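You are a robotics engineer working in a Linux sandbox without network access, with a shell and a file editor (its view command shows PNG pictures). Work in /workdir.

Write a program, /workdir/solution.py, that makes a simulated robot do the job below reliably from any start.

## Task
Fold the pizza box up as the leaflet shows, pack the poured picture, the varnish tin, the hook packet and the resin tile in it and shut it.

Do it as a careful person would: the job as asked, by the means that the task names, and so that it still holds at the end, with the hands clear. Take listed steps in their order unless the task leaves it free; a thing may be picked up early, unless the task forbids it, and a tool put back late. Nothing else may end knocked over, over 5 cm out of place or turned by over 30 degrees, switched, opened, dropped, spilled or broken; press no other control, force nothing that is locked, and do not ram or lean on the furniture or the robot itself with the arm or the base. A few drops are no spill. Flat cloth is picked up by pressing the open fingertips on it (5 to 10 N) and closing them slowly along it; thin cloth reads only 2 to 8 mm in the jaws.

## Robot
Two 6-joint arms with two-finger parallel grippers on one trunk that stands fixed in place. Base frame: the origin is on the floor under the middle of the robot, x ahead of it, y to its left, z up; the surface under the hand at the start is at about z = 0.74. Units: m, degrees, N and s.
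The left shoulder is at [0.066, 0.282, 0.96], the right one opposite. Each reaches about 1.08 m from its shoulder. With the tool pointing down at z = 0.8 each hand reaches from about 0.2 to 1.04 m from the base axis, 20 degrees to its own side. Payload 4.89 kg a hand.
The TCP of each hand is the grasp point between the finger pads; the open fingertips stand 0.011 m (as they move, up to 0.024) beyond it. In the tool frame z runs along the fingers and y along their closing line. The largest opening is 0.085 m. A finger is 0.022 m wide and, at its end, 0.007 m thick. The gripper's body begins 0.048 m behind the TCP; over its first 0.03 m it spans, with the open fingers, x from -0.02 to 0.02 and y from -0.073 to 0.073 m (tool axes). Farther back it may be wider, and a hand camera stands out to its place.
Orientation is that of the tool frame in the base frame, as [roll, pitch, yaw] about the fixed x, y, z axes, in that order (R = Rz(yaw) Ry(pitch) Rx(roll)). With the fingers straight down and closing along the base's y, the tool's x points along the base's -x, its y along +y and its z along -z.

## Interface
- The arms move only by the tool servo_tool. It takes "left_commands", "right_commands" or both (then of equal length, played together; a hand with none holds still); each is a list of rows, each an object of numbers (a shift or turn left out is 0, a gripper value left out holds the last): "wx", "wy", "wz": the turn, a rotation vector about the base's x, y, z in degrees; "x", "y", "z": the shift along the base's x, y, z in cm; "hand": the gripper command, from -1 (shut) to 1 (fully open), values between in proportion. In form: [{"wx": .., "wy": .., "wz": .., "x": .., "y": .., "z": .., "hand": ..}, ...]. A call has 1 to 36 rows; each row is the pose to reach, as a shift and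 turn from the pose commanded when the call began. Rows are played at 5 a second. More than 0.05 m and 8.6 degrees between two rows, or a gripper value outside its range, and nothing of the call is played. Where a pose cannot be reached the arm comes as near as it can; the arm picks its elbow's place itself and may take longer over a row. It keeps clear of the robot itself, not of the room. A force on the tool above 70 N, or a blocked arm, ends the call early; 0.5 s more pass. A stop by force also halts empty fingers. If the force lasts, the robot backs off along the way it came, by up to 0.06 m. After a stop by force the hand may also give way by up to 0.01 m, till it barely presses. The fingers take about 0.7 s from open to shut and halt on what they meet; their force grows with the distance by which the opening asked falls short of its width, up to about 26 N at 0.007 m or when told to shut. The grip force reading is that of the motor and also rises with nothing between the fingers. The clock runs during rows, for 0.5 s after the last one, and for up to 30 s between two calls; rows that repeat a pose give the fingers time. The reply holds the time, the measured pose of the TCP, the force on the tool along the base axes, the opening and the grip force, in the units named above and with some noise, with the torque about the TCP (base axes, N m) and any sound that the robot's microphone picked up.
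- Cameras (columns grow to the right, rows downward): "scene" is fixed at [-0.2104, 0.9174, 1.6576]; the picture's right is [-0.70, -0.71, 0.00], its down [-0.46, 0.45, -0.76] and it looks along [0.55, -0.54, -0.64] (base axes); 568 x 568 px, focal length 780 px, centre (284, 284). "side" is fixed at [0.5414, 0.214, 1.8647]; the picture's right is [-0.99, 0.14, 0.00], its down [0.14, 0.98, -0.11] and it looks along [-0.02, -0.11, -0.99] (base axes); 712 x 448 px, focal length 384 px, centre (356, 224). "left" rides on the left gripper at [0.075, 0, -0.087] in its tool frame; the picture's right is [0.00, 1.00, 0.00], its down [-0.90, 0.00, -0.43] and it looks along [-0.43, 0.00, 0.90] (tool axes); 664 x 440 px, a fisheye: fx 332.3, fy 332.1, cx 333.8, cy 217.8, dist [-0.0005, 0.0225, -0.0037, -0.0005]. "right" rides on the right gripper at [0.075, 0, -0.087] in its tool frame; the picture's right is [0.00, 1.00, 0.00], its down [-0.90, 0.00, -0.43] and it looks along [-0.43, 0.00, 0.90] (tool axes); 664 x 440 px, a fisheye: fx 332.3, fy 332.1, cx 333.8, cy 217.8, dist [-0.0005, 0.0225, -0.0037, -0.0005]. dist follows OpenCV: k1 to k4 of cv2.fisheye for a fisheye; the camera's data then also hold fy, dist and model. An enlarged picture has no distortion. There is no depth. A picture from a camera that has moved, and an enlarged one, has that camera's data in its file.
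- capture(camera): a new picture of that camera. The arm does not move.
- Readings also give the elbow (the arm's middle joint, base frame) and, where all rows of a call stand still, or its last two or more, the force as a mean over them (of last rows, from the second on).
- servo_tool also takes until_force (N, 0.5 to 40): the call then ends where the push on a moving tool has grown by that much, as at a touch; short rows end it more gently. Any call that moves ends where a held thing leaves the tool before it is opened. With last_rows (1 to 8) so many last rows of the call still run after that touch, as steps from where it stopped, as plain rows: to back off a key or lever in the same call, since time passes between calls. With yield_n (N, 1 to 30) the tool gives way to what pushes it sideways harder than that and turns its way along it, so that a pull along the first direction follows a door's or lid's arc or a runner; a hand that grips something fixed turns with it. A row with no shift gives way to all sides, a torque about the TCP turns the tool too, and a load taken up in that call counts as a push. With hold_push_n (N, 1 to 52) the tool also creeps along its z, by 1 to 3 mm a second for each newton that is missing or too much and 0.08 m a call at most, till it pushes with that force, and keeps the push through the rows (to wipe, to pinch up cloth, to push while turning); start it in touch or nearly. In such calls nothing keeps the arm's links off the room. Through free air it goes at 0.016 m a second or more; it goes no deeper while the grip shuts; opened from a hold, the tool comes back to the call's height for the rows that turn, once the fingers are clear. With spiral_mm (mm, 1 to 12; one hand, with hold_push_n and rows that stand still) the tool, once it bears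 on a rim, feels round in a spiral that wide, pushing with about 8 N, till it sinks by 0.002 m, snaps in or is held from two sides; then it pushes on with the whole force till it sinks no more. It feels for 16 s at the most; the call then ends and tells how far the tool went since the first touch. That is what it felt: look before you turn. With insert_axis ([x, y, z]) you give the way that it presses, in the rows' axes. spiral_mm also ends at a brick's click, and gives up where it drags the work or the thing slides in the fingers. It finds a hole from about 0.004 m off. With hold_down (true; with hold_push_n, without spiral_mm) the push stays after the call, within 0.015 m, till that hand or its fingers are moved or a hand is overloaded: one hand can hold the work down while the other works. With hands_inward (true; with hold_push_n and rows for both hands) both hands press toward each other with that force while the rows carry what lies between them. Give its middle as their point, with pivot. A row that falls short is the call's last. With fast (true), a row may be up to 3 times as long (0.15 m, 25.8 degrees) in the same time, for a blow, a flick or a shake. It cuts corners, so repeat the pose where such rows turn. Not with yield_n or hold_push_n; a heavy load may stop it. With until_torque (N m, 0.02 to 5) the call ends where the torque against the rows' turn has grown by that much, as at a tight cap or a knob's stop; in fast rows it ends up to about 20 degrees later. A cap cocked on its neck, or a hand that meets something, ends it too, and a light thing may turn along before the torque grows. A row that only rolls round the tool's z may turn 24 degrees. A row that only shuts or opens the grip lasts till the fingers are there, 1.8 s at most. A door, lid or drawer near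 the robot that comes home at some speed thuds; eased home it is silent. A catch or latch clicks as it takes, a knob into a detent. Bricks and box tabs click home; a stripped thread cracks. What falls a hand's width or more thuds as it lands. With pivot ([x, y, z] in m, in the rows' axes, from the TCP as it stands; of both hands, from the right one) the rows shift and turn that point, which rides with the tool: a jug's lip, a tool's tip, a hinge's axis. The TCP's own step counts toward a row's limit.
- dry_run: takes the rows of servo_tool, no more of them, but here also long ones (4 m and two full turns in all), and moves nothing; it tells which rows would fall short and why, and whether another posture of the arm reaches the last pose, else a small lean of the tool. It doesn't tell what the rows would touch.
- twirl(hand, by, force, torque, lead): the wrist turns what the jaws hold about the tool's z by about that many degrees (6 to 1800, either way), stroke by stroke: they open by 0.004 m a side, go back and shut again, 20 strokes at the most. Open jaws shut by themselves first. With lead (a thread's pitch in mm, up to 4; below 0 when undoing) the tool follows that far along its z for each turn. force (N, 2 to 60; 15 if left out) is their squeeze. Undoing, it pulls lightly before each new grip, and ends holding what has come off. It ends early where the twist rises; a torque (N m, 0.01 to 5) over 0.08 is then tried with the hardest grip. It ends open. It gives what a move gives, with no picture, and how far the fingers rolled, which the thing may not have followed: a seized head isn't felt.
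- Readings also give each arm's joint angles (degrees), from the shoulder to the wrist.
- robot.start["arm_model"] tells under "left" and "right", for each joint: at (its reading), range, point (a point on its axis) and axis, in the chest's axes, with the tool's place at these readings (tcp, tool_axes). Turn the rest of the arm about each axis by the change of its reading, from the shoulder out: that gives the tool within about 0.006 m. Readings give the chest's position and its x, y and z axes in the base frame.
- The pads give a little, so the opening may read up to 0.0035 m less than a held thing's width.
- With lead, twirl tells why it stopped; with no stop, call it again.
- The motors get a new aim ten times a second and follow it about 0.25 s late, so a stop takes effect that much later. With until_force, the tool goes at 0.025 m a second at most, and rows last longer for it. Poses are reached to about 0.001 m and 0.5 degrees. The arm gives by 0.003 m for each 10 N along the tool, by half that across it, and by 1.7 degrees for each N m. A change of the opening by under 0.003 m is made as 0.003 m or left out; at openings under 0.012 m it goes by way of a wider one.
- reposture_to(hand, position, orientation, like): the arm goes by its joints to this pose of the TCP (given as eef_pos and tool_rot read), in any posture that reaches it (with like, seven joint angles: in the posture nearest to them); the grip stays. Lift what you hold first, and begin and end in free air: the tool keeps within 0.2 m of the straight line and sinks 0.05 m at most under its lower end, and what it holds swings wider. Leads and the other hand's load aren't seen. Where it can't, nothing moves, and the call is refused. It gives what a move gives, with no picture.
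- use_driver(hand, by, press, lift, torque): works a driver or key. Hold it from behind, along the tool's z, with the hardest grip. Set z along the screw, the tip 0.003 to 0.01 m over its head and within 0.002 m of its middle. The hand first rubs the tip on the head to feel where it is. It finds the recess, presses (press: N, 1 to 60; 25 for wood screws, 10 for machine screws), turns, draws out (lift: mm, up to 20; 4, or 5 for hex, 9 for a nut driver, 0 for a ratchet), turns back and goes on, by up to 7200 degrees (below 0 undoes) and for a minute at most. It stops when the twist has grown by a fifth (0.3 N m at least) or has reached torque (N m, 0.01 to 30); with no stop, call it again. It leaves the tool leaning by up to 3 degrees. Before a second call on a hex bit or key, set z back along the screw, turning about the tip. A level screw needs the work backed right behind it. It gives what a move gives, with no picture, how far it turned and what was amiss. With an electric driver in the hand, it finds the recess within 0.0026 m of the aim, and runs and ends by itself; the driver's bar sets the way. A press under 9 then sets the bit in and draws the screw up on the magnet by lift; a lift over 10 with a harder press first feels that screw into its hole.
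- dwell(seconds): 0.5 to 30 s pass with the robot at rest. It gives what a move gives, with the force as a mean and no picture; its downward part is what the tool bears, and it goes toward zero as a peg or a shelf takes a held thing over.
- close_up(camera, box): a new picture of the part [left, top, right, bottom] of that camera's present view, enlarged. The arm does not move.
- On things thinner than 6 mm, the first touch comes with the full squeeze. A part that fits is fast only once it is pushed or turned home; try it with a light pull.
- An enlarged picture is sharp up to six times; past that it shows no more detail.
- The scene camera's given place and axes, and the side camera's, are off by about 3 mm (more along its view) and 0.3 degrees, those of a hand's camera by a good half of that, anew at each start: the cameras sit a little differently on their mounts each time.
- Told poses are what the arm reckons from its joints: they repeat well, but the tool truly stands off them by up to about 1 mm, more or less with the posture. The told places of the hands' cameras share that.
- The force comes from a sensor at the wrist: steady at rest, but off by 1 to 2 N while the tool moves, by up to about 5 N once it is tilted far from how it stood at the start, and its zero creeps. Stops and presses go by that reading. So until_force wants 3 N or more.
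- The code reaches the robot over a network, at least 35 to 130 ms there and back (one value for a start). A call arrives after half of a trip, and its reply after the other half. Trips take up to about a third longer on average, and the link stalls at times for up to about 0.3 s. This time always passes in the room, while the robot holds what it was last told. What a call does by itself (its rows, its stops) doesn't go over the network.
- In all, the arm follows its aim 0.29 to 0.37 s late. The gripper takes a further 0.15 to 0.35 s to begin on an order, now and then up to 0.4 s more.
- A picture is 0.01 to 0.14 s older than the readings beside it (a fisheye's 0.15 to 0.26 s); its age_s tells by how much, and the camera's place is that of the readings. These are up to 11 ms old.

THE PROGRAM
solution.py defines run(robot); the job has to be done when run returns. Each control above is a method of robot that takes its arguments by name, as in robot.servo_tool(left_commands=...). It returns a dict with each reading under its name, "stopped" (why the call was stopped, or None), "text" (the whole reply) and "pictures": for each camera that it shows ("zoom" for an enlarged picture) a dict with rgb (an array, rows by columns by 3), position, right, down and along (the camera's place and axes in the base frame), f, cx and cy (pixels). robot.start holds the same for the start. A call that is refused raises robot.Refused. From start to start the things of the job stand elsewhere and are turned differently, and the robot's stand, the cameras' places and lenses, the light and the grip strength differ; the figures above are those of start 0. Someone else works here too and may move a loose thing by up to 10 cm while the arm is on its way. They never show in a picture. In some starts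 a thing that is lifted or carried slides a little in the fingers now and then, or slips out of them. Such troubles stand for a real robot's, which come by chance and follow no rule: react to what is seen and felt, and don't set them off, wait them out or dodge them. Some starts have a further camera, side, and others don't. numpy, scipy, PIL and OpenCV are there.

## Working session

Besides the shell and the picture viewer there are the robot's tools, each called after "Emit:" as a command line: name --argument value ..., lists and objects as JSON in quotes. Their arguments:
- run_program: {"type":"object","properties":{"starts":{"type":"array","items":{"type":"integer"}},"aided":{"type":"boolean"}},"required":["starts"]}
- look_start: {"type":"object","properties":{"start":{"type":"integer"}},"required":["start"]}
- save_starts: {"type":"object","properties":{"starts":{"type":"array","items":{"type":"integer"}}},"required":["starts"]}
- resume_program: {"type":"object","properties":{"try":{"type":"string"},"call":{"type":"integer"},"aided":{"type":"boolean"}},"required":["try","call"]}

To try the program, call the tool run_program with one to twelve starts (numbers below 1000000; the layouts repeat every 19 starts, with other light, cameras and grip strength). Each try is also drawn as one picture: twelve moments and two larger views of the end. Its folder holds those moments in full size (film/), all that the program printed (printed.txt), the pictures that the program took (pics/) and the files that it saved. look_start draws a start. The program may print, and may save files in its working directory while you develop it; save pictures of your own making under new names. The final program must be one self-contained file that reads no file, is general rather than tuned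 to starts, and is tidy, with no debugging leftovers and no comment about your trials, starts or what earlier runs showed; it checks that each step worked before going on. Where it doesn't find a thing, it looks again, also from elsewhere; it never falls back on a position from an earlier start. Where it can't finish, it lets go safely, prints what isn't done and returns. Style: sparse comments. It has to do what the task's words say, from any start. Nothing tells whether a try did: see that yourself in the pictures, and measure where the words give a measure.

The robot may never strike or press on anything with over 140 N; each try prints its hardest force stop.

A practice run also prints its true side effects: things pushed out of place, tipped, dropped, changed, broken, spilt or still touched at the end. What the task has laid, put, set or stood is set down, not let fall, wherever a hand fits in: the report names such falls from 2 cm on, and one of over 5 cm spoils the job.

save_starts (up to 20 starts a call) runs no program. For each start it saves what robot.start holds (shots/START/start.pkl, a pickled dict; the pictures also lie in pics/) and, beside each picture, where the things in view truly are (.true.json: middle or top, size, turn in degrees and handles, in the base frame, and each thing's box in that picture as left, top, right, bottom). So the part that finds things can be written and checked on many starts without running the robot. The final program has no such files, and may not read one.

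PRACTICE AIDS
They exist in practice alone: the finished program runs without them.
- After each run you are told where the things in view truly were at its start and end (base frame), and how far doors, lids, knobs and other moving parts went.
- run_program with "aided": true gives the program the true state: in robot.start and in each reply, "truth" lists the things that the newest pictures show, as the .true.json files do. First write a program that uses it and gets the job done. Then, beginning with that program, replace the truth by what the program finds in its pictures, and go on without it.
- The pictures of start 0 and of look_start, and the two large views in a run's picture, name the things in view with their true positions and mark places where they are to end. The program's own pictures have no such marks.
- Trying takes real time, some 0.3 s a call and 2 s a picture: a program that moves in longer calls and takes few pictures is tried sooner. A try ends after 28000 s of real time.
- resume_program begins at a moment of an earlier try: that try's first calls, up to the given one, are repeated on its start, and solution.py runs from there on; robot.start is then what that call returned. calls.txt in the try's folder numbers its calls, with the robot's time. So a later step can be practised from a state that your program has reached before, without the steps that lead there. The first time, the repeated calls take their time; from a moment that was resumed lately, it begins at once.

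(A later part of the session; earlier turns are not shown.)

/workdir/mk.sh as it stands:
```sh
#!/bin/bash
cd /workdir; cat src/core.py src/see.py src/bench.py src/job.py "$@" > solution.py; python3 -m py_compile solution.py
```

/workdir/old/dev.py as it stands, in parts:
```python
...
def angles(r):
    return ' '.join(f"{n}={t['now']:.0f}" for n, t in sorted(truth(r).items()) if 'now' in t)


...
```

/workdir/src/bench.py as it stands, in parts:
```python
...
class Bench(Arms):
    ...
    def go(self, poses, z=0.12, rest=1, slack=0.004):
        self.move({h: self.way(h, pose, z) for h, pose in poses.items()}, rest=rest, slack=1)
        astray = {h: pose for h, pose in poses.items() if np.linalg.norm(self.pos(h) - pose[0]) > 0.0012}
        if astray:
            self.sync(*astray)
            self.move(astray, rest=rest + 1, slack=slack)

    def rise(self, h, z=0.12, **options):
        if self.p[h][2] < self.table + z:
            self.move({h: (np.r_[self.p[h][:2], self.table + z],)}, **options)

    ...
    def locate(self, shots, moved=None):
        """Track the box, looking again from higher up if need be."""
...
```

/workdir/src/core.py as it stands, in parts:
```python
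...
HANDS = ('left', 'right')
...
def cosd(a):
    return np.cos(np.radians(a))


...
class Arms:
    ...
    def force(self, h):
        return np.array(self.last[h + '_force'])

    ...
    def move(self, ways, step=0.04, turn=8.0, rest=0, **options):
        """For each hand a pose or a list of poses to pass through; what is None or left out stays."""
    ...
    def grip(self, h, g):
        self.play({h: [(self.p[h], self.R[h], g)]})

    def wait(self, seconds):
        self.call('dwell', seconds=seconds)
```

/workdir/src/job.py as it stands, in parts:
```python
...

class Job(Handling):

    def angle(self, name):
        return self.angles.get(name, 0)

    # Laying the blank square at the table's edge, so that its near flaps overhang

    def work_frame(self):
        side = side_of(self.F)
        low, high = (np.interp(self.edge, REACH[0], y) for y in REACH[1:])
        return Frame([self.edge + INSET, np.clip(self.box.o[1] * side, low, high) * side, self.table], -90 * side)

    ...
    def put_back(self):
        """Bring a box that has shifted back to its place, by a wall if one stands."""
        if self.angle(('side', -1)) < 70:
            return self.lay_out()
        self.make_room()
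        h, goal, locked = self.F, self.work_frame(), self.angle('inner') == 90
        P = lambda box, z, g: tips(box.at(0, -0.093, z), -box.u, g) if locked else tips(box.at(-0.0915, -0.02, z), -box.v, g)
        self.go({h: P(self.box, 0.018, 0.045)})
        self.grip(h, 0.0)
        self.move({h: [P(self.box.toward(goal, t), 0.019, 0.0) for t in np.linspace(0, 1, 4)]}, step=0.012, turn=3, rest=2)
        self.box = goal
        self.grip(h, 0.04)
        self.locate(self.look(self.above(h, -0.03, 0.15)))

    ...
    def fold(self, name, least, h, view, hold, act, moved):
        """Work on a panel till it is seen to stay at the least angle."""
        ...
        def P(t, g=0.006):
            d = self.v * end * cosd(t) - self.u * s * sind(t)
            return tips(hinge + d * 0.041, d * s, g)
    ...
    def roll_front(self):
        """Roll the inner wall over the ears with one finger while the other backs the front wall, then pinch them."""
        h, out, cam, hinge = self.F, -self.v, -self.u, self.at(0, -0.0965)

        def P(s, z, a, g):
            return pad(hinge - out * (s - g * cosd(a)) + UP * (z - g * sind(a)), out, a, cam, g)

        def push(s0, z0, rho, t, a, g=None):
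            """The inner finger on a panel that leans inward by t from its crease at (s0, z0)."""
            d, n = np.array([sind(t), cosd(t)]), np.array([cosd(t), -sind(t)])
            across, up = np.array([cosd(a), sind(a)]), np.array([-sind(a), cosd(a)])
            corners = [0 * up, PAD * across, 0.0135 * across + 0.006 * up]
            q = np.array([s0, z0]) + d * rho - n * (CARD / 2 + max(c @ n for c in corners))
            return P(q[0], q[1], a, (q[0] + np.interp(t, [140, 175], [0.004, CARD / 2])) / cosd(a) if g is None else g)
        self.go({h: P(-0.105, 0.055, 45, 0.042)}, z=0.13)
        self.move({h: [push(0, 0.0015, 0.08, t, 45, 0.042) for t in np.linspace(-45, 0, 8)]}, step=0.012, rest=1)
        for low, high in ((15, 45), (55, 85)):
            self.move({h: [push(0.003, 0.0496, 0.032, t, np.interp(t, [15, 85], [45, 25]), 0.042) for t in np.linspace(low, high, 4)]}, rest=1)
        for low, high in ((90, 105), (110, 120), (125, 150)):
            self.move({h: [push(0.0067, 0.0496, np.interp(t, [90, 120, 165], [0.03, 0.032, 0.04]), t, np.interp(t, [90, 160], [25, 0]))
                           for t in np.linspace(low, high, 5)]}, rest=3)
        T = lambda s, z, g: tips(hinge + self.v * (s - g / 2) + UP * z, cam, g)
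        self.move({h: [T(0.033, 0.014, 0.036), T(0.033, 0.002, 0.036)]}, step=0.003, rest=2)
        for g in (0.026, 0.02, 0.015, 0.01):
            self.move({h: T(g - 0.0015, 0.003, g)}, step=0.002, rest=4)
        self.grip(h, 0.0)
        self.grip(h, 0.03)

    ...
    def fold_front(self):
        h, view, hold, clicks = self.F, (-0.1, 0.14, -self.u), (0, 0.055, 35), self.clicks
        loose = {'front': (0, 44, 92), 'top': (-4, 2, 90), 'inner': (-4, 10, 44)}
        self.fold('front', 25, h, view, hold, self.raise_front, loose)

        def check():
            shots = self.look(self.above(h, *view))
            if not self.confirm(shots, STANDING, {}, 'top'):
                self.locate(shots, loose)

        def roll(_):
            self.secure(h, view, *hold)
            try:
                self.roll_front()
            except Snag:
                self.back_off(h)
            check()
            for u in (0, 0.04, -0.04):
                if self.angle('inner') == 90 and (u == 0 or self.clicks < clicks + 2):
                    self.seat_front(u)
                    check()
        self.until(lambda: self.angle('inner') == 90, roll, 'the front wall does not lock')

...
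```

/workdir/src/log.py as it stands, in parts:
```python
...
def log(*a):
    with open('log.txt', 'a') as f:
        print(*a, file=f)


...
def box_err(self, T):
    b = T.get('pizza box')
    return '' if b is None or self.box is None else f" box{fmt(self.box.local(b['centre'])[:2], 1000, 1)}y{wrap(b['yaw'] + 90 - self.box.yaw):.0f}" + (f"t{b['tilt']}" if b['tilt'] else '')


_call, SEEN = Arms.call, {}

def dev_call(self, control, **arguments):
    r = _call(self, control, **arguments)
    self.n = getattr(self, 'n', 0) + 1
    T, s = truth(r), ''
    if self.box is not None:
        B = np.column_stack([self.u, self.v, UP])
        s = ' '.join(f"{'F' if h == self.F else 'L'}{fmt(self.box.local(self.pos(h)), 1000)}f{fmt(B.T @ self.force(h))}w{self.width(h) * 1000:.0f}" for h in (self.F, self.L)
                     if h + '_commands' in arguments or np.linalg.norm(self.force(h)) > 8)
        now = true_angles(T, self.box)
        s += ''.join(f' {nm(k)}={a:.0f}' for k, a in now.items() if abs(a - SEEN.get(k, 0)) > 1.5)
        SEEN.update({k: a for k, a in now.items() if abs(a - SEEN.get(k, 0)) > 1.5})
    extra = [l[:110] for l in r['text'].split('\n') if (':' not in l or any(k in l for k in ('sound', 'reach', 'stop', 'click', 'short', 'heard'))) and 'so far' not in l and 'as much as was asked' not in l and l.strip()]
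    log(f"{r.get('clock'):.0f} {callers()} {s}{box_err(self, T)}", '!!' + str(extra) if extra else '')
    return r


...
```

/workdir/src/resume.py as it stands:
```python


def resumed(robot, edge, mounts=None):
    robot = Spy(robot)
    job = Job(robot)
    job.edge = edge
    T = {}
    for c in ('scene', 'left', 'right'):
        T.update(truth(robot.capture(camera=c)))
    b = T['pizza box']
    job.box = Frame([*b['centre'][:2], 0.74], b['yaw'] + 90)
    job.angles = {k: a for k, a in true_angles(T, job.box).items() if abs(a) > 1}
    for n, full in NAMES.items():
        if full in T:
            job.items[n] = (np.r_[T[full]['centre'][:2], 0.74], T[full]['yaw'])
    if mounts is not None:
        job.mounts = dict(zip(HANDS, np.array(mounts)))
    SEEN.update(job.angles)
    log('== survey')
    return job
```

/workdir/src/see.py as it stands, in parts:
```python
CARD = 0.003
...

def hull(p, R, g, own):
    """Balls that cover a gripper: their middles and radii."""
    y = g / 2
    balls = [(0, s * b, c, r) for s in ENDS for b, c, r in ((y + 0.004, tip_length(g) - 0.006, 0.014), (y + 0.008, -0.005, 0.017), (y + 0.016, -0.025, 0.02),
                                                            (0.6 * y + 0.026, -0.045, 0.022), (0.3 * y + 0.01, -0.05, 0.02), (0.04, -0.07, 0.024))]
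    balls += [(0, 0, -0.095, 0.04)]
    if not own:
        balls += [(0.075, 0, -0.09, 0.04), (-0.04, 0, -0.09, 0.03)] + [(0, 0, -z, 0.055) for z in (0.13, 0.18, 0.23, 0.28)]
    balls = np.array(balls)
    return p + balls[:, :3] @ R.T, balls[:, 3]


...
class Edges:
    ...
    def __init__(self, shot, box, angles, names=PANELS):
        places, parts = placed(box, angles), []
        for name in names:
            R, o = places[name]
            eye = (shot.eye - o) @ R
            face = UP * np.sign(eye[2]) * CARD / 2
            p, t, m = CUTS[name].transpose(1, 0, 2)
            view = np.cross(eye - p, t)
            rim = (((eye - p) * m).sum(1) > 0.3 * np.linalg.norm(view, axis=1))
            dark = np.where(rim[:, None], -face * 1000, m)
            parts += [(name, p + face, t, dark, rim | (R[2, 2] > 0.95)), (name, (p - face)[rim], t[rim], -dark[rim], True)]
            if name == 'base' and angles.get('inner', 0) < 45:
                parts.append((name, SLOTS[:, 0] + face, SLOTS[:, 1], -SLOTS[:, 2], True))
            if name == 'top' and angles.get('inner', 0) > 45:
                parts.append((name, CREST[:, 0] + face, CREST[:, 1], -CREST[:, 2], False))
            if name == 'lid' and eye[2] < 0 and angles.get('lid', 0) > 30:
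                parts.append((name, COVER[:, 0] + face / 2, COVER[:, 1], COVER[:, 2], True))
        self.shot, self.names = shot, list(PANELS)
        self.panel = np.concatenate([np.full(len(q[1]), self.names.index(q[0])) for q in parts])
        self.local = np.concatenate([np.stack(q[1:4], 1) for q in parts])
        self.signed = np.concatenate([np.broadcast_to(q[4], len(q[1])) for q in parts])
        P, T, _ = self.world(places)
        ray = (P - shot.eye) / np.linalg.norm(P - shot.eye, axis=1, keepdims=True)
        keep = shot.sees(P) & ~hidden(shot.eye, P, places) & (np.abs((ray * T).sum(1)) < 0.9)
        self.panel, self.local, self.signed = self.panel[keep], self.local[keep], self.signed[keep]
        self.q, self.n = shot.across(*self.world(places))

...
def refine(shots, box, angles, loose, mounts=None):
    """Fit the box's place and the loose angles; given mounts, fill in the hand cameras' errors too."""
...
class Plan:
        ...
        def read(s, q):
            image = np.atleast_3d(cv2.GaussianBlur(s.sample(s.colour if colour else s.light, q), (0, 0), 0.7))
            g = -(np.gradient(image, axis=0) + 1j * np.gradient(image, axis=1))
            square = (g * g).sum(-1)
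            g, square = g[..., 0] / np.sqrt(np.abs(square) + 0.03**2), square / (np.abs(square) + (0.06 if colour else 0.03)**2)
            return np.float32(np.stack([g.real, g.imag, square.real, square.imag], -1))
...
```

```bash
cd /workdir && ./L | sed 's/ L\[[-0-9 ]*\]f\[[-0-9 ]*\]w0 / /' | cut -c1-140
```

```text
#### /workdir/runs/043_start40
== survey
== fold_front
379 rise<release L[-2 56 101]f[0 -0 0]w40 box[-1.0 1.0]y0 !!['stopped in row 4 (right hand): the held thing left the tool; the commanded pos
380 rise<release L[0 55 120]f[0 -0 -0]w40 box[-1.0 1.0]y0 
381 rise<release L[0 55 120]f[0 -0 -0]w40 box[-1.0 1.0]y0 
385 go<park L[30 441 261]f[0 -0 0]w85 box[-1.0 1.0]y0 
390 go<put_back F[-91 -20 39]f[1 -0 0]w46 box[-1.0 1.0]y0 
392 grip<put_back F[-91 -20 39]f[1 0 1]w3 box[1.0 1.0]y0 
394 put_back<take_hold F[-110 -15 43]f[0 0 0]w3 box[-18.0 5.0]y0t1 
396 grip<put_back F[-91 -20 43]f[0 0 1]w40 box[1.0 0.2]y0 
399 go<look F[0 -30 160]f[0 0 0]w85 box[1.0 0.2]y0 
    track ok c0.77 moved[-0 1]y0.4 box[1.1 -1.0]y-0 
404 go<take_hold F[1 -100 150]f[1 0 1]w85 box[1.1 -1.0]y-0 
408 go<hold box[1.1 -1.0]y-0 
410 hold<take_hold box[1.1 -1.0]y-0 
411 hold<take_hold box[1.1 -1.0]y-0 
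413 hold<take_hold box[1.1 -1.0]y-0 
    track ok c0.83 moved[0 -1]y-0.2 box[0.8 -0.4]y-0 
417 go<raise_front F[-85 -204 39]f[1 -1 1]w40 box[0.8 -0.4]y-0 
418 raise_front<fold F[-85 -203 22]f[1 -1 0]w40 box[0.8 -0.4]y-0 
423 raise_front<fold F[-85 -147 74]f[1 -4 -0]w41 inner=4 top=6 front=41 box[0.8 -0.4]y-0 
425 raise_front<fold F[0 -143 77]f[-1 -3 -1]w40 top=3 front=46 box[1.8 -0.4]y-0 
427 raise_front<fold F[0 -82 91]f[2 -6 -0]w41 top=6 front=91 e--=90 e+-=90 box[1.8 -0.4]y-0 
430 raise_front<fold F[1 -198 105]f[1 -1 0]w40 inner=1 top=1 front=44 e+-=85 e--=88 box[1.8 -0.4]y-0 
433 go<look F[1 -100 150]f[1 -0 0]w85 box[1.8 -0.4]y-0 
    track ok c0.78 moved[1 -0]y-0.1 box[1.2 -0.3]y-0 front=41/44 top=1/1 inner=9/1
438 go<roll_front F[1 -232 55]f[2 -1 1]w43 box[1.2 -0.3]y-0 
439 go<roll_front F[0 -232 56]f[1 -2 0]w43 box[1.2 -0.3]y-0 
442 roll_front<roll F[-0 -134 83]f[2 -3 0]w43 top=4 front=87 e--=89 e+-=89 box[1.2 -0.3]y-0 
444 roll_front<roll F[1 -103 83]f[1 -4 4]w43 inner=13 top=29 front=91 box[1.2 -0.3]y-0 
446 roll_front<roll F[1 -90 68]f[0 -2 5]w43 top=68 box[1.2 -0.3]y-0 
448 roll_front<roll F[1 -87 59]f[1 -2 4]w44 top=87 inner=11 s+=89 box[1.2 -0.3]y-0 
451 roll_front<roll F[1 -85 55]f[1 -0 4]w41 top=97 box[1.2 -0.3]y-0 
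453 roll_front<roll F[1 -85 44]f[-1 1 3]w30 inner=43 box[1.2 -0.3]y-0 !!['stopped in row 8 (left hand): the held thing left the tool; the co
454 roll_front<roll F[1 -86 43]f[2 2 5]w30 inner=46 box[1.2 -0.3]y-0 
457 roll_front<roll F[-0 -81 26]f[2 3 3]w36 box[1.2 -0.3]y-0 
459 roll_front<roll F[0 -85 27]f[2 2 1]w26 inner=63 front=89 box[1.2 -0.3]y-0 !!['stopped in row 6 (left hand): the held thing left the tool
460 roll_front<roll F[0 -85 27]f[2 0 2]w27 box[1.2 -0.3]y-0 
462 roll_front<roll F[0 -87 27]f[-0 3 0]w23 inner=75 top=88 box[1.2 -0.3]y-0 
465 roll_front<roll F[-0 -90 28]f[3 0 1]w16 inner=97 top=74 box[1.2 -0.3]y-0 
467 roll_front<roll F[-0 -93 28]f[-1 2 2]w12 inner=108 top=70 box[1.2 -0.3]y-0 
468 grip<roll_front F[0 -94 28]f[1 -1 1]w9 inner=109 box[1.2 -0.3]y-0 
470 grip<roll_front F[-0 -93 27]f[1 0 1]w30 inner=102 top=77 box[1.2 -0.3]y-0 
473 go<look F[-0 -100 150]f[1 1 0]w85 box[1.2 -0.3]y-0 
    confirm ok c0.85 moved[-0 -1]y0.2 box[1.3 0.5]y-0 front=90/90 top=90/78 inner=90/101 s-=90/90 s+=90/90 e--=90/90 e+-=90/90
476 go<seat_front F[0 -89 82]f[1 1 0]w0 box[1.3 0.5]y-0 
477 seat_front<roll F[-0 -89 76]f[0 0 2]w0 top=79 inner=100 box[1.3 0.5]y-0 
480 seat_front<roll F[-0 -89 74]f[-4 1 19]w0 top=92 inner=87 box[1.3 0.5]y-0 !!['heard: click, click']
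481 rise<release F[-0 -90 111]f[1 1 0]w0 box[1.3 0.5]y-0 
484 go<look F[0 -100 152]f[2 0 0]w85 box[1.3 0.5]y-0 
    confirm ok c0.86 moved[-0 -0]y0.0 box[1.6 0.8]y-0 front=90/89 top=90/92 inner=90/87 s-=90/90 s+=90/90 e--=90/90 e+-=90/90
```

```bash
cd /workdir; grep -E " 46[2-8]\.[0-9]" runs/043_start40/calls.txt
cat > src/x.py <<'EOF'


def run(robot):
    self = resumed(robot, 0.579, [[-0.00114, -0.00066, -0.00132, 0.00195, -0.00173, -0.00215], [-0.00114, -0.00043, 0.00165, 0.00039, 0.00349, -0.0006]])
    self.wait(5)
    self.grip(self.F, 0.04)
    self.rise(self.F)
    self.wait(2)
    self.angles.update(front=50, top=50, inner=40)
    self.fold_front()
EOF
./mk.sh src/log.py src/resume.py src/x.py
```

```text
197 462.4 s servo_tool
198 465.1 s servo_tool
199 467.1 s servo_tool
200 468.5 s servo_tool
```

Emit:
resume_program --try "043_start40" --call 198 --aided true

```text
start 40: the program crashed; ended at 474 s after 6 calls; force stops 1, the hardest at 70 N; side effects: home box is still touched; home box inner is still touched; picture: runs/044_start40/film.png
truly, at the start (base frame, m): pizza box middle [0.754, 0.126, 0.741], turned -180.0 degrees; poured picture middle [0.709, 0.497, 0.748], turned 111.0 degrees; pizza box inside top [0.754, 0.124, 0.743], turned -180.0 degrees; varnish tin middle [0.681, 0.389, 0.749], turned 101.0 degrees; hook packet middle [0.781, -0.316, 0.749], turned 19.0 degrees; resin tile middle [0.954, -0.25, 0.748], turned 139.0 degrees; pizza box right lid wing middle [0.65, -0.115, 0.741], turned to 0.0 degrees (shut 90.0, open 0.0); pizza box right back ear middle [0.639, 0.004, 0.741], turned to 0.0 degrees (shut 90.0, open 0.0); pizza box lid middle [0.756, -0.111, 0.741], turned to 0.0 degrees (shut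 90.0, open 0.0); pizza box right front ear middle [0.637, 0.247, 0.741], turned to -0.0 degrees (shut 90.0, open 0.0); pizza box back wall middle [0.755, 0.005, 0.741], turned to -0.0 degrees (shut 90.0, open 0.0); pizza box right side middle [0.638, 0.125, 0.741], turned to 0.0 degrees (shut 90.0, open 0.0); pizza box lid flap middle [0.757, -0.222, 0.741], turned to 0.0 degrees (shut 90.0, open 0.0); pizza box inner wall middle [0.752, 0.301, 0.741], turned to 0.0 degrees (shut 90.0, open 0.0); pizza box wall top middle [0.752, 0.274, 0.741], turned to -0.0 degrees (shut 90.0, open 0.0); pizza box front wall middle [0.753, 0.246, 0.741], turned to -0.0 degrees (shut 90.0, open 0.0)
truly, at the end (base frame, m): pizza box middle [0.651, 0.037, 0.741], turned -180.0 degrees; poured picture middle [0.709, 0.497, 0.748], turned 111.0 degrees; pizza box inside top [0.651, 0.036, 0.743], turned -180.0 degrees; varnish tin middle [0.681, 0.389, 0.749], turned 101.0 degrees; hook packet middle [0.781, -0.44, 0.749], turned 90.0 degrees; resin tile middle [0.954, -0.25, 0.748], turned 139.0 degrees; pizza box inner wall middle [0.651, 0.118, 0.772], turned to 81.6 degrees (shut 90.0, open 0.0); pizza box front wall middle [0.651, 0.135, 0.766], turned to 87.0 degrees (shut 90.0, open 0.0); pizza box wall top middle [0.651, 0.133, 0.791], turned to 69.6 degrees (shut 90.0, open 0.0); pizza box left front ear middle [0.713, 0.131, 0.765], turned to 89.5 degrees (shut 90.0, open 0.0); pizza box right front ear middle [0.589, 0.131, 0.765], turned to 89.5 degrees (shut 90.0, open 0.0); pizza box back wall middle [0.652, -0.083, 0.741], turned to -0.0 degrees (shut 90.0, open 0.0); pizza box right back ear middle [0.587, -0.058, 0.765], turned to 85.8 degrees (shut 90.0, open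 0.0); pizza box left back ear middle [0.716, -0.058, 0.765], turned to 85.1 degrees (shut 90.0, open 0.0); pizza box right side middle [0.56, 0.037, 0.766], turned to 90.2 degrees (shut 90.0, open 0.0); pizza box left side middle [0.743, 0.038, 0.766], turned to 90.2 degrees (shut 90.0, open 0.0)
truly, parts that move: pizza box right lid wing turns from 90 (shut) to 0 (open) degrees: 0 at the start, 0 to 0 on the way, 0 at the end; pizza box right back ear turns from 90 (shut) to 0 (open) degrees: 0 at the start, 0 to 85.8 on the way, 85.8 at the end; pizza box lid turns from 90 (shut) to 0 (open) degrees: 0 at the start, 0 to 0 on the way, 0 at the end; pizza box right front ear turns from 90 (shut) to 0 (open) degrees: -0 at the start, -0 to 90.1 on the way, 89.5 at the end; pizza box back wall turns from 90 (shut) to 0 (open) degrees: -0 at the start, -0 to -0 on the way, -0 at the end; pizza box right side turns from 90 (shut) to 0 (open) degrees: 0 at the start, 0 to 90.2 on the way, 90.2 at the end; pizza box lid flap turns from 90 (shut) to 0 (open) degrees: 0 at the start, 0 to 0 on the way, 0 at the end; pizza box inner wall turns from 90 (shut) to 0 (open) degrees: 0 at the start, 0 to 97.7 on the way, 81.6 at the end
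Traceback (most recent call last):
  File "solution.py", line 1611, in run
    self.rise(self.F)
    ~~~~~~~~~^^^^^^^^
  File "solution.py", line 726, in rise
    self.move({h: (np.r_[self.p[h][:2], self.table + z],)}, **options)
    ~~~~~~~~~^^^^^^^^^^^^^^^^^^^^^^^^^^^^^^^^^^^^^^^^^^^^^^^^^^^^^^^^^
  File "solution.py", line 207, in move
    return self.play({h: path + path[-1:] * rest for h, path in paths.items()}, **options)
           ~~~~~~~~~^^^^^^^^^^^^^^^^^^^^^^^^^^^^^^^^^^^^^^^^^^^^^^^^^^^^^^^^^^^^^^^^^^^^^^
  File "solution.py", line 182, in play
    raise Snag(stop)
<run_path>.Snag: stopped in row 2 (right hand): the force on the tool passed its limit at 70 N (the readings are from after the stop); the commanded pose is now the measured one
```

```bash
cd /workdir && ./L | sed 's/ L\[[-0-9 ]*\]f\[[-0-9 ]*\]w0 / /;s/box\[.*\]y-\?[0-9]*//' | cut -c1-120 | head -50
```

```text
#### /workdir/runs/044_start40
== survey
471 wait  
473 grip F[-2 -90 27]f[0 2 0]w40 inner=81  
474 rise F[-1 -90 34]f[2 0 -1]w40 inner=86 front=87 top=68  !!['stopped in row 2 (right hand): the force on the tool pas
    !!SNAG rise ('stopped in row 2 (right hand): the force on the tool passed its limit at 70 N (the readings are fr
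```

```bash
cd /workdir && ./L | cut -c1-150 | head; W=150 ./L 40 fold_front XXX 043 | grep -o "L\[[-0-9 ]*\]f\[[-0-9 ]*\]w0" | tr '\n' ' '
```

```text
#### /workdir/runs/044_start40
== survey
471 wait L[-1 56 26]f[-1 -0 35]w0 box[0.0 0.0]y0 
473 grip F[-2 -90 27]f[0 2 0]w40 L[-1 56 26]f[-1 0 35]w0 inner=81 box[0.0 0.0]y0 
474 rise F[-1 -90 34]f[2 0 -1]w40 inner=86 front=87 top=68 box[-1.0 -1.0]y0 !!['stopped in row 2 (right hand): the force on the tool passed its limit 
    !!SNAG rise ('stopped in row 2 (right hand): the force on the tool passed its limit at 70 N (the readings are fr
L[-0 55 34]f[0 0 -0]w0 L[-0 55 27]f[-1 1 5]w0 L[0 55 26]f[-9 6 35]w0 L[0 55 26]f[-4 1 34]w0 L[-0 55 26]f[-1 0 35]w0 L[-0 55 26]f[-1 0 35]w0 L[-0 55 26]f[-1 1 35]w0 L[-0 55 26]f[-1 0 35]w0 L[-0 55 26]f[-1 1 35]w0 L[-0 55 26]f[-2 0 35]w0 L[0 55 26]f[-1 0 35]w0 L[-0 55 26]f[-1 0 36]w0 L[-0 55 26]f[-1 0 35]w0 L[-0 55 26]f[-1 0 35]w0 L[-0 55 26]f[-1 0 35]w0 L[-0 55 26]f[-1 0 35]w0 L[-0 55 26]f[-1 1 35]w0 L[-0 55 26]f[-1 1 35]w0 L[-0 55 26]f[-1 0 35]w0 L[-0 55 26]f[-1 1 35]w0 L[-0 55 26]f[-1 0 35]w0 L[-0 55 26]f[-1 1 36]w0 L[-0 55 26]f[-1 0 36]w0 L[-0 55 26]f[-1 1 36]w0 L[-0 55 26]f[-1 0 35]w0 L[-0 55 26]f[-1 0 35]w0 L[-0 55 26]f[-1 0 35]w0 L[-0 55 26]f[-1 0 35]w0 L[-0 55 26]f[-1 0 35]w0 L[-0 56 26]f[-1 0 35]w0 L[-0 56 26]f[-1 0 35]w0 L[-0 56 26]f[0 -0 34]w0 L[-0 56 26]f[-1 0 35]w0 L[-0 56 26]f[-1 0 35]w0 
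```

```bash
cd /workdir && sed -i 's/self.grip(self.F, 0.04)/self.grip(self.F, 0.075)/; s/self.rise(self.F)/self.rise(self.F, step=0.015)/' src/x.py && python3 - <<'EOF'
s=open('src/job.py').read()
a="""        self.grip(h, 0.0)
        self.grip(h, 0.03)
"""
assert a in s
s=s.replace(a,"""        self.grip(h, 0.0)
        self.grip(h, 0.075)
        self.rise(h, step=0.015)
""")
open('src/job.py','w').write(s)
s=open('src/log.py').read()
s=s.replace("if h + '_commands' in arguments or np.linalg.norm(self.force(h)) > 8)","if h + '_commands' in arguments or np.linalg.norm(self.force(h)) > 8 and np.linalg.norm(self.force(h) - SEEN.get(h, 0)) > 6)\n        SEEN.update({h: self.force(h) for h in HANDS})")
s=s.replace("""{s}{box_err(self, T)}", '!!'""","""{s}{changed(box_err(self, T))}", '!!'""")
s=s.replace("def dev_call(","""def changed(text):
    now = np.array([float(x) for x in re.findall(r'-?[0-9.]+', text)[:3]] or [0, 0, 0])
    if np.abs(now - SEEN.get('err', 0)).max() > 1.6 or 't' in text:
        SEEN['err'] = now
        return text
    return ''


def dev_call(""")
s=s.replace("extra = [l[:110]","extra = [l.replace('; the commanded pose is now the measured one', '').replace('the held thing left the tool', 'LEFT')[:110]")
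open('src/log.py','w').write(s)
EOF
./mk.sh src/log.py src/resume.py src/x.py
```

```text
(no output)
```

Emit:
resume_program --try "043_start40" --call 198 --aided true

```text
start 40: the program crashed; ended at 659 s after 82 calls; force stops 0; side effects: home box is still touched; picture: runs/045_start40/film.png
truly, at the start (base frame, m): pizza box middle [0.754, 0.126, 0.741], turned -180.0 degrees; poured picture middle [0.709, 0.497, 0.748], turned 111.0 degrees; pizza box inside top [0.754, 0.124, 0.743], turned -180.0 degrees; varnish tin middle [0.681, 0.389, 0.749], turned 101.0 degrees; hook packet middle [0.781, -0.316, 0.749], turned 19.0 degrees; resin tile middle [0.954, -0.25, 0.748], turned 139.0 degrees; pizza box right lid wing middle [0.65, -0.115, 0.741], turned to 0.0 degrees (shut 90.0, open 0.0); pizza box right back ear middle [0.639, 0.004, 0.741], turned to 0.0 degrees (shut 90.0, open 0.0); pizza box lid middle [0.756, -0.111, 0.741], turned to 0.0 degrees (shut 90.0, open 0.0); pizza box right front ear middle [0.637, 0.247, 0.741], turned to -0.0 degrees (shut 90.0, open 0.0); pizza box back wall middle [0.755, 0.005, 0.741], turned to -0.0 degrees (shut 90.0, open 0.0); pizza box right side middle [0.638, 0.125, 0.741], turned to 0.0 degrees (shut 90.0, open 0.0); pizza box lid flap middle [0.757, -0.222, 0.741], turned to 0.0 degrees (shut 90.0, open 0.0); pizza box inner wall middle [0.752, 0.301, 0.741], turned to 0.0 degrees (shut 90.0, open 0.0); pizza box wall top middle [0.752, 0.274, 0.741], turned to -0.0 degrees (shut 90.0, open 0.0); pizza box front wall middle [0.753, 0.246, 0.741], turned to -0.0 degrees (shut 90.0, open 0.0)
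truly, at the end (base frame, m): pizza box middle [0.652, 0.035, 0.741], turned -180.0 degrees; poured picture middle [0.709, 0.497, 0.748], turned 111.0 degrees; pizza box inside top [0.652, 0.034, 0.743], turned -180.0 degrees; varnish tin middle [0.681, 0.389, 0.749], turned 101.0 degrees; hook packet middle [0.781, -0.44, 0.749], turned 90.0 degrees; resin tile middle [0.954, -0.25, 0.748], turned 139.0 degrees; pizza box back wall middle [0.653, -0.086, 0.741], turned to 0.0 degrees (shut 90.0, open 0.0); pizza box right back ear middle [0.588, -0.06, 0.765], turned to 85.8 degrees (shut 90.0, open 0.0); pizza box left back ear middle [0.717, -0.06, 0.765], turned to 85.1 degrees (shut 90.0, open 0.0); pizza box inner wall middle [0.652, 0.146, 0.79], turned to 57.0 degrees (shut 90.0, open 0.0); pizza box right side middle [0.561, 0.035, 0.766], turned to 91.0 degrees (shut 90.0, open 0.0); pizza box left side middle [0.743, 0.035, 0.766], turned to 91.0 degrees (shut 90.0, open 0.0); pizza box wall top middle [0.652, 0.168, 0.776], turned to 56.7 degrees (shut 90.0, open 0.0); pizza box front wall middle [0.652, 0.15, 0.757], turned to 40.8 degrees (shut 90.0, open 0.0); pizza box right front ear middle [0.59, 0.13, 0.765], turned to 87.6 degrees (shut 90.0, open 0.0); pizza box left front ear middle [0.714, 0.13, 0.765], turned to 87.6 degrees (shut 90.0, open 0.0)
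truly, parts that move: pizza box right lid wing turns from 90 (shut) to 0 (open) degrees: 0 at the start, 0 to 0 on the way, 0 at the end; pizza box right back ear turns from 90 (shut) to 0 (open) degrees: 0 at the start, 0 to 85.8 on the way, 85.8 at the end; pizza box lid turns from 90 (shut) to 0 (open) degrees: 0 at the start, 0 to 0 on the way, -0 at the end; pizza box right front ear turns from 90 (shut) to 0 (open) degrees: -0 at the start, -0 to 114.3 on the way, 87.6 at the end; pizza box back wall turns from 90 (shut) to 0 (open) degrees: -0 at the start, -0 to -0 on the way, 0 at the end; pizza box right side turns from 90 (shut) to 0 (open) degrees: 0 at the start, 0 to 91 on the way, 91 at the end; pizza box lid flap turns from 90 (shut) to 0 (open) degrees: 0 at the start, 0 to 0 on the way, 0 at the end; pizza box inner wall turns from 90 (shut) to 0 (open) degrees: 0 at the start, 0 to 97.7 on the way, 57 at the end
Traceback (most recent call last):
  File "solution.py", line 1624, in run
    self.fold_front()
    ~~~~~~~~~~~~~~~^^
  File "solution.py", line 1580, in wrapped
    return inner(self)
  File "solution.py", line 1264, in fold_front
    self.until(lambda: self.angle('inner') == 90, roll, 'the front wall does not lock')
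    ~~~~~~~~~~^^^^^^^^^^^^^^^^^^^^^^^^^^^^^^^^^^^^^^^^^^^^^^^^^^^^^^^^^^^^^^^^^^^^^^^^^
  File "solution.py", line 757, in until
    raise Failed(failure)
<run_path>.Failed: the front wall does not lock
```

```bash
cd /workdir && ./L | cut -c1-130 | head -42
```

```text
#### /workdir/runs/045_start40
== survey
471 wait L[-1 56 26]f[-1 0 35]w0 
473 grip F[-1 -90 27]f[1 0 0]w75 front=52 inner=57 top=57 e--=88 
475 rise F[-2 -91 120]f[1 1 1]w75 
478 wait  
== fold_front
481 go<roll_front F[0 -233 56]f[1 -1 0]w42 
484 roll_front<roll F[0 -134 82]f[1 -1 0]w42 
486 roll_front<roll F[0 -104 82]f[1 -4 5]w43 top=64 front=60 e--=89 
488 roll_front<roll F[1 -91 67]f[2 -3 6]w44 inner=51 top=67 front=66 
490 roll_front<roll F[1 -88 58]f[2 -1 5]w47 
493 roll_front<roll F[1 -86 55]f[0 1 9]w44 inner=56 top=63 
496 roll_front<roll F[1 -80 49]f[2 16 17]w36 inner=74 top=47 
499 roll_front<roll F[1 -83 34]f[-2 -7 21]w43 inner=57 front=62 top=62 
501 roll_front<roll F[1 -85 33]f[1 -1 15]w44 front=60 
503 roll_front<roll F[1 -86 33]f[1 6 14]w44 
505 roll_front<roll F[1 -88 34]f[2 6 14]w44 front=56 
507 roll_front<roll F[1 -91 34]f[1 4 13]w45 front=53 
513 grip<roll_front F[1 -92 33]f[1 2 14]w45 inner=59 
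516 grip<roll_front F[1 -92 37]f[-1 -0 4]w78 inner=61 front=40 e--=87 
519 rise<roll_front F[-0 -94 120]f[1 0 0]w75 inner=57 top=57 
522 go<look F[-0 -100 150]f[1 0 0]w85 
    confirm !!NO c0.59 moved[0 0]y0.0 box[0.0 0.0]y0 front=50/41 top=50/57 inner=40/57 s-=90/90 s+=90/90 e--=90/87 e+-=0/87
    track ok c0.64 moved[-1 0]y0.2 box[1.5 -0.3]y-0 front=88/41 top=73/57 inner=15/57 e+-=0/87
526 go<roll_front F[-0 -233 56]f[1 -1 1]w43 e+-=87 
529 roll_front<roll F[0 -134 82]f[1 -1 0]w43 
531 roll_front<roll F[0 -103 80]f[2 -2 2]w43 inner=59 top=63 front=46 
533 roll_front<roll F[1 -93 68]f[1 -5 6]w45 inner=53 top=67 front=54 e--=113 e+-=113 
535 roll_front<roll F[1 -89 58]f[0 -3 5]w48 e--=107 e+-=107 
538 roll_front<roll F[0 -88 54]f[1 -3 5]w45 
540 roll_front<roll F[1 -86 45]f[1 2 10]w35 inner=60 top=60 e--=98 e+-=98 
543 roll_front<roll F[1 -85 34]f[-2 -9 22]w44 inner=49 top=71 e--=93 e+-=93 
545 roll_front<roll F[1 -88 35]f[-5 -10 22]w38 front=52 e--=88 e+-=88 
547 roll_front<roll F[1 -90 35]f[-3 -7 20]w39 front=51 
549 roll_front<roll F[1 -91 34]f[-2 -4 17]w40 
551 roll_front<roll F[1 -92 34]f[-1 3 16]w40 front=48 
557 grip<roll_front F[1 -93 34]f[-1 0 16]w40 inner=52 top=69 
560 grip<roll_front F[1 -94 35]f[-0 0 5]w78 inner=60 front=39 top=65 
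563 rise<roll_front F[-0 -93 120]f[0 1 0]w75 inner=57 top=57 front=41 
565 go<look F[0 -100 151]f[1 1 0]w85 
    confirm !!NO c0.67 moved[0 0]y0.0 box[1.5 -0.3]y-0 front=88/41 top=73/57 inner=15/57 s-=91/91 s+=91/91 e--=90/87 e+-=0/87
```

```bash
cd /workdir && python3 - <<'EOF'
s=open('src/job.py').read()
def rep(a,b):
    global s
    assert s.count(a)==1,(s.count(a),a)
    s=s.replace(a,b)
rep("""        self.go({h: P(-0.105, 0.055, 45, 0.042)}, z=0.13)
        self.move({h: [push(0, 0.0015, 0.08, t, 45, 0.042) for t in np.linspace(-45, 0, 8)]}, step=0.012, rest=1)
        for low, high in ((15, 45), (55, 85)):
            self.move({h: [push(0.003, 0.0496, 0.032, t, np.interp(t, [15, 85], [45, 25]), 0.042) for t in np.linspace(low, high, 4)]}, rest=1)
        for low, high in ((90, 105), (110, 120), (125, 150)):
            self.move({h: [push(0.0067, 0.0496, np.interp(t, [90, 120, 165], [0.03, 0.032, 0.04]), t, np.interp(t, [90, 160], [25, 0]))
                           for t in np.linspace(low, high, 5)]}, rest=3)
""","""        def over(low, high):
            self.move({h: [push(0.0067, 0.0496, np.interp(t, [90, 120, 165], [0.03, 0.032, 0.04]), t, np.interp(t, [90, 160], [25, 0]))
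                           for t in np.linspace(low, high, 5)]}, rest=3)
        if self.curled:
            self.go({h: P(-0.008, 0.078, 45, 0.068)}, z=0.13)
            self.move({h: P(0.046, 0.078, 45, 0.068)}, step=0.008, rest=2)
        else:
            self.go({h: P(-0.105, 0.055, 45, 0.042)}, z=0.13)
            self.move({h: [push(0, 0.0015, 0.08, t, 45, 0.042) for t in np.linspace(-45, 0, 8)]}, step=0.012, rest=1)
            for low, high in ((15, 45), (55, 85)):
                self.move({h: [push(0.003, 0.0496, 0.032, t, np.interp(t, [15, 85], [45, 25]), 0.042) for t in np.linspace(low, high, 4)]}, rest=1)
            self.curled = True
            over(90, 105)
        over(110, 120)
        over(125, 150)
""")
rep("""            return P(q[0], q[1], a, (q[0] + np.interp(t, [140, 175], [0.004, CARD / 2])) / cosd(a) if g is None else g)
""","""            return P(q[0], q[1], a, (q[0] + np.interp(t, [140, 175], [0.004, CARD / 2])) / cosd(a) if g is None else g)

""")
rep("""class Job(Handling):

""","""class Job(Handling):
    curled = False

""")
rep("""        loose = {'front': (0, 44, 92), 'top': (-4, 2, 90), 'inner': (-4, 10, 44)}
        self.fold('front', 25, h, view, hold, self.raise_front, loose)
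""","""        straight = {'front': (0, 44, 70), 'top': (-4, 1, 40), 'inner': (-4, 1, 30)}
        self.fold('front', 25, h, view, hold, self.raise_front, straight)
""")
rep("self.locate(shots, loose)","self.locate(shots, {'front': (25, 50, 70), 'top': (20, 57, 84), 'inner': (0, 57, 84)} if self.curled else straight)")
open('src/job.py','w').write(s)
s=open('src/see.py').read()
print(s.count("angles.get('inner', 0)"))
s=s.replace("angles.get('inner', 0) < 45","not locked(angles)").replace("angles.get('inner', 0) > 45","locked(angles)")
rep("""    locked = ('front', 'top', 'inner', ('side', -1), ('side', 1)) if locked(angles) else ()
    return refine(shots, box, angles, [n for n in angles if n in swings or n not in locked])""","""    fast = ('front', 'top', 'inner', ('side', -1), ('side', 1)) if locked(angles) else ()
    return refine(shots, box, angles, [n for n in angles if n not in fast])""")
rep("""def hull(p, R""","""def locked(angles):
    return angles.get('inner') == 90


def hull(p, R""")
open('src/see.py','w').write(s)
s=open('src/job.py').read()
s=s.replace("h, goal, locked = self.F, self.work_frame(), self.angle('inner') == 90","h, goal = self.F, self.work_frame()").replace("-box.u, g) if locked else","-box.u, g) if locked(self.angles) else")
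s=s.replace("self.angle('inner') == 90","locked(self.angles)")
open('src/job.py','w').write(s)
EOF
grep -n "locked" src/*.py | cut -c1-170
sed -i 's/    self.angles.update(front=50, top=50, inner=40)/    self.angles.update({"front": 50, "top": 50, "inner": 40, ("ear", 1, -1): 88}); self.curled = True/; s/^    self.fold_front()/    try:\n        self.fold_front()\n    except Failed as e:\n        print(e)/' src/x.py; ./mk.sh src/log.py src/resume.py src/x.py
```

```text
5
src/job.py:210:        P = lambda box, z, g: tips(box.at(0, -0.093, z), -box.u, g) if locked(self.angles) else tips(box.at(-0.0915, -0.02, z), -box.v, g)
src/job.py:386:                if locked(self.angles) and (u == 0 or self.clicks < clicks + 2):
src/job.py:389:        self.until(lambda: locked(self.angles), roll, 'the front wall does not lock')
src/see.py:77:def locked(angles):
src/see.py:194:            if name == 'base' and not locked(angles):
src/see.py:196:            if name == 'top' and locked(angles):
src/see.py:358:            if len(q) and (name != 'base' or not locked(angles)) and (name != 'top' or locked(angles)):
src/see.py:380:    fast = ('front', 'top', 'inner', ('side', -1), ('side', 1)) if locked(angles) else ()
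```

Emit:
resume_program --try "043_start40" --call 198 --aided true

```text
start 40: the program ran to its end; ended at 522 s after 29 calls; force stops 0; side effects: home box is still touched; picture: runs/046_start40/film.png
truly, at the start (base frame, m): pizza box middle [0.754, 0.126, 0.741], turned -180.0 degrees; poured picture middle [0.709, 0.497, 0.748], turned 111.0 degrees; pizza box inside top [0.754, 0.124, 0.743], turned -180.0 degrees; varnish tin middle [0.681, 0.389, 0.749], turned 101.0 degrees; hook packet middle [0.781, -0.316, 0.749], turned 19.0 degrees; resin tile middle [0.954, -0.25, 0.748], turned 139.0 degrees; pizza box right lid wing middle [0.65, -0.115, 0.741], turned to 0.0 degrees (shut 90.0, open 0.0); pizza box right back ear middle [0.639, 0.004, 0.741], turned to 0.0 degrees (shut 90.0, open 0.0); pizza box lid middle [0.756, -0.111, 0.741], turned to 0.0 degrees (shut 90.0, open 0.0); pizza box right front ear middle [0.637, 0.247, 0.741], turned to -0.0 degrees (shut 90.0, open 0.0); pizza box back wall middle [0.755, 0.005, 0.741], turned to -0.0 degrees (shut 90.0, open 0.0); pizza box right side middle [0.638, 0.125, 0.741], turned to 0.0 degrees (shut 90.0, open 0.0); pizza box lid flap middle [0.757, -0.222, 0.741], turned to 0.0 degrees (shut 90.0, open 0.0); pizza box inner wall middle [0.752, 0.301, 0.741], turned to 0.0 degrees (shut 90.0, open 0.0); pizza box wall top middle [0.752, 0.274, 0.741], turned to -0.0 degrees (shut 90.0, open 0.0); pizza box front wall middle [0.753, 0.246, 0.741], turned to -0.0 degrees (shut 90.0, open 0.0)
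truly, at the end (base frame, m): pizza box middle [0.652, 0.036, 0.741], turned -180.0 degrees; poured picture middle [0.709, 0.497, 0.748], turned 111.0 degrees; pizza box inside top [0.652, 0.034, 0.743], turned -180.0 degrees; varnish tin middle [0.681, 0.389, 0.749], turned 101.0 degrees; hook packet middle [0.781, -0.44, 0.749], turned 90.0 degrees; resin tile middle [0.954, -0.25, 0.748], turned 139.0 degrees; pizza box back wall middle [0.652, -0.085, 0.741], turned to 0.0 degrees (shut 90.0, open 0.0); pizza box right back ear middle [0.588, -0.059, 0.765], turned to 85.8 degrees (shut 90.0, open 0.0); pizza box left back ear middle [0.717, -0.059, 0.765], turned to 85.1 degrees (shut 90.0, open 0.0); pizza box wall top middle [0.652, 0.13, 0.79], turned to 88.1 degrees (shut 90.0, open 0.0); pizza box right side middle [0.56, 0.036, 0.766], turned to 90.0 degrees (shut 90.0, open 0.0); pizza box left side middle [0.743, 0.036, 0.766], turned to 90.0 degrees (shut 90.0, open 0.0); pizza box front wall middle [0.652, 0.133, 0.766], turned to 89.4 degrees (shut 90.0, open 0.0); pizza box inner wall middle [0.652, 0.126, 0.766], turned to 91.1 degrees (shut 90.0, open 0.0); pizza box left front ear middle [0.714, 0.13, 0.766], turned to 89.6 degrees (shut 90.0, open 0.0); pizza box lid middle [0.653, -0.2, 0.741], turned to -0.0 degrees (shut 90.0, open 0.0)
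truly, parts that move: pizza box right lid wing turns from 90 (shut) to 0 (open) degrees: 0 at the start, 0 to 0 on the way, 0 at the end; pizza box right back ear turns from 90 (shut) to 0 (open) degrees: 0 at the start, 0 to 85.8 on the way, 85.8 at the end; pizza box lid turns from 90 (shut) to 0 (open) degrees: 0 at the start, 0 to 0 on the way, -0 at the end; pizza box right front ear turns from 90 (shut) to 0 (open) degrees: -0 at the start, -0 to 89.6 on the way, 89.6 at the end; pizza box back wall turns from 90 (shut) to 0 (open) degrees: -0 at the start, -0 to -0 on the way, 0 at the end; pizza box right side turns from 90 (shut) to 0 (open) degrees: 0 at the start, 0 to 90 on the way, 90 at the end; pizza box lid flap turns from 90 (shut) to 0 (open) degrees: 0 at the start, 0 to 0 on the way, 0 at the end; pizza box inner wall turns from 90 (shut) to 0 (open) degrees: 0 at the start, 0 to 109.3 on the way, 91.1 at the end
```

```bash
cd /workdir && ./L | cut -c1-130 | sed -n 7,34p
```

```text
== fold_front
481 go<roll_front F[0 -141 66]f[2 -1 -0]w68 
484 roll_front<roll F[0 -88 66]f[1 -5 2]w68 front=84 e--=89 
488 over<roll_front F[0 -88 51]f[-0 -2 1]w40 inner=64 top=62 front=81 
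491 over<roll_front F[0 -86 41]f[0 2 1]w30 inner=80 top=70 front=87 
493 roll_front<roll F[-0 -82 26]f[1 1 3]w37 inner=73 top=72 
495 roll_front<roll F[-0 -85 27]f[-1 -2 0]w26 inner=86 front=89 top=74 
498 roll_front<roll F[0 -88 27]f[2 -0 1]w20 inner=90 top=77 
500 roll_front<roll F[0 -90 27]f[0 3 0]w16 inner=98 top=74 
502 roll_front<roll F[0 -92 27]f[0 4 1]w12 inner=107 top=70 
504 grip<roll_front F[0 -94 27]f[0 2 2]w9 inner=109 
505 grip<roll_front F[0 -93 27]f[1 1 0]w75 inner=102 top=76 
508 rise<roll_front F[0 -93 120]f[1 0 0]w75 
510 go<look F[0 -100 151]f[1 -0 0]w85 
    confirm ok c0.86 moved[-1 -1]y0.2 box[1.3 0.7]y-0 front=90/90 top=90/78 inner=90/102 s-=90/90 s+=90/90 e--=90 e+-=90/90
513 go<seat_front F[-0 -90 82]f[1 0 1]w0 e+-=90 
514 seat_front<roll F[-0 -90 76]f[1 -0 1]w0 top=78 inner=101 
517 seat_front<roll F[-0 -89 74]f[-5 1 20]w0 top=88 inner=91 front=90 !!['heard: click, click']
519 rise<release F[-0 -90 112]f[1 0 0]w0 
521 go<look F[0 -100 151]f[1 0 -0]w85 
    confirm ok c0.85 moved[0 -0]y0.1 box[1.2 1.0]y-0 front=90/89 top=90/88 inner=90/91 s-=90/90 s+=90/90 e--=90 e+-=90/90
```

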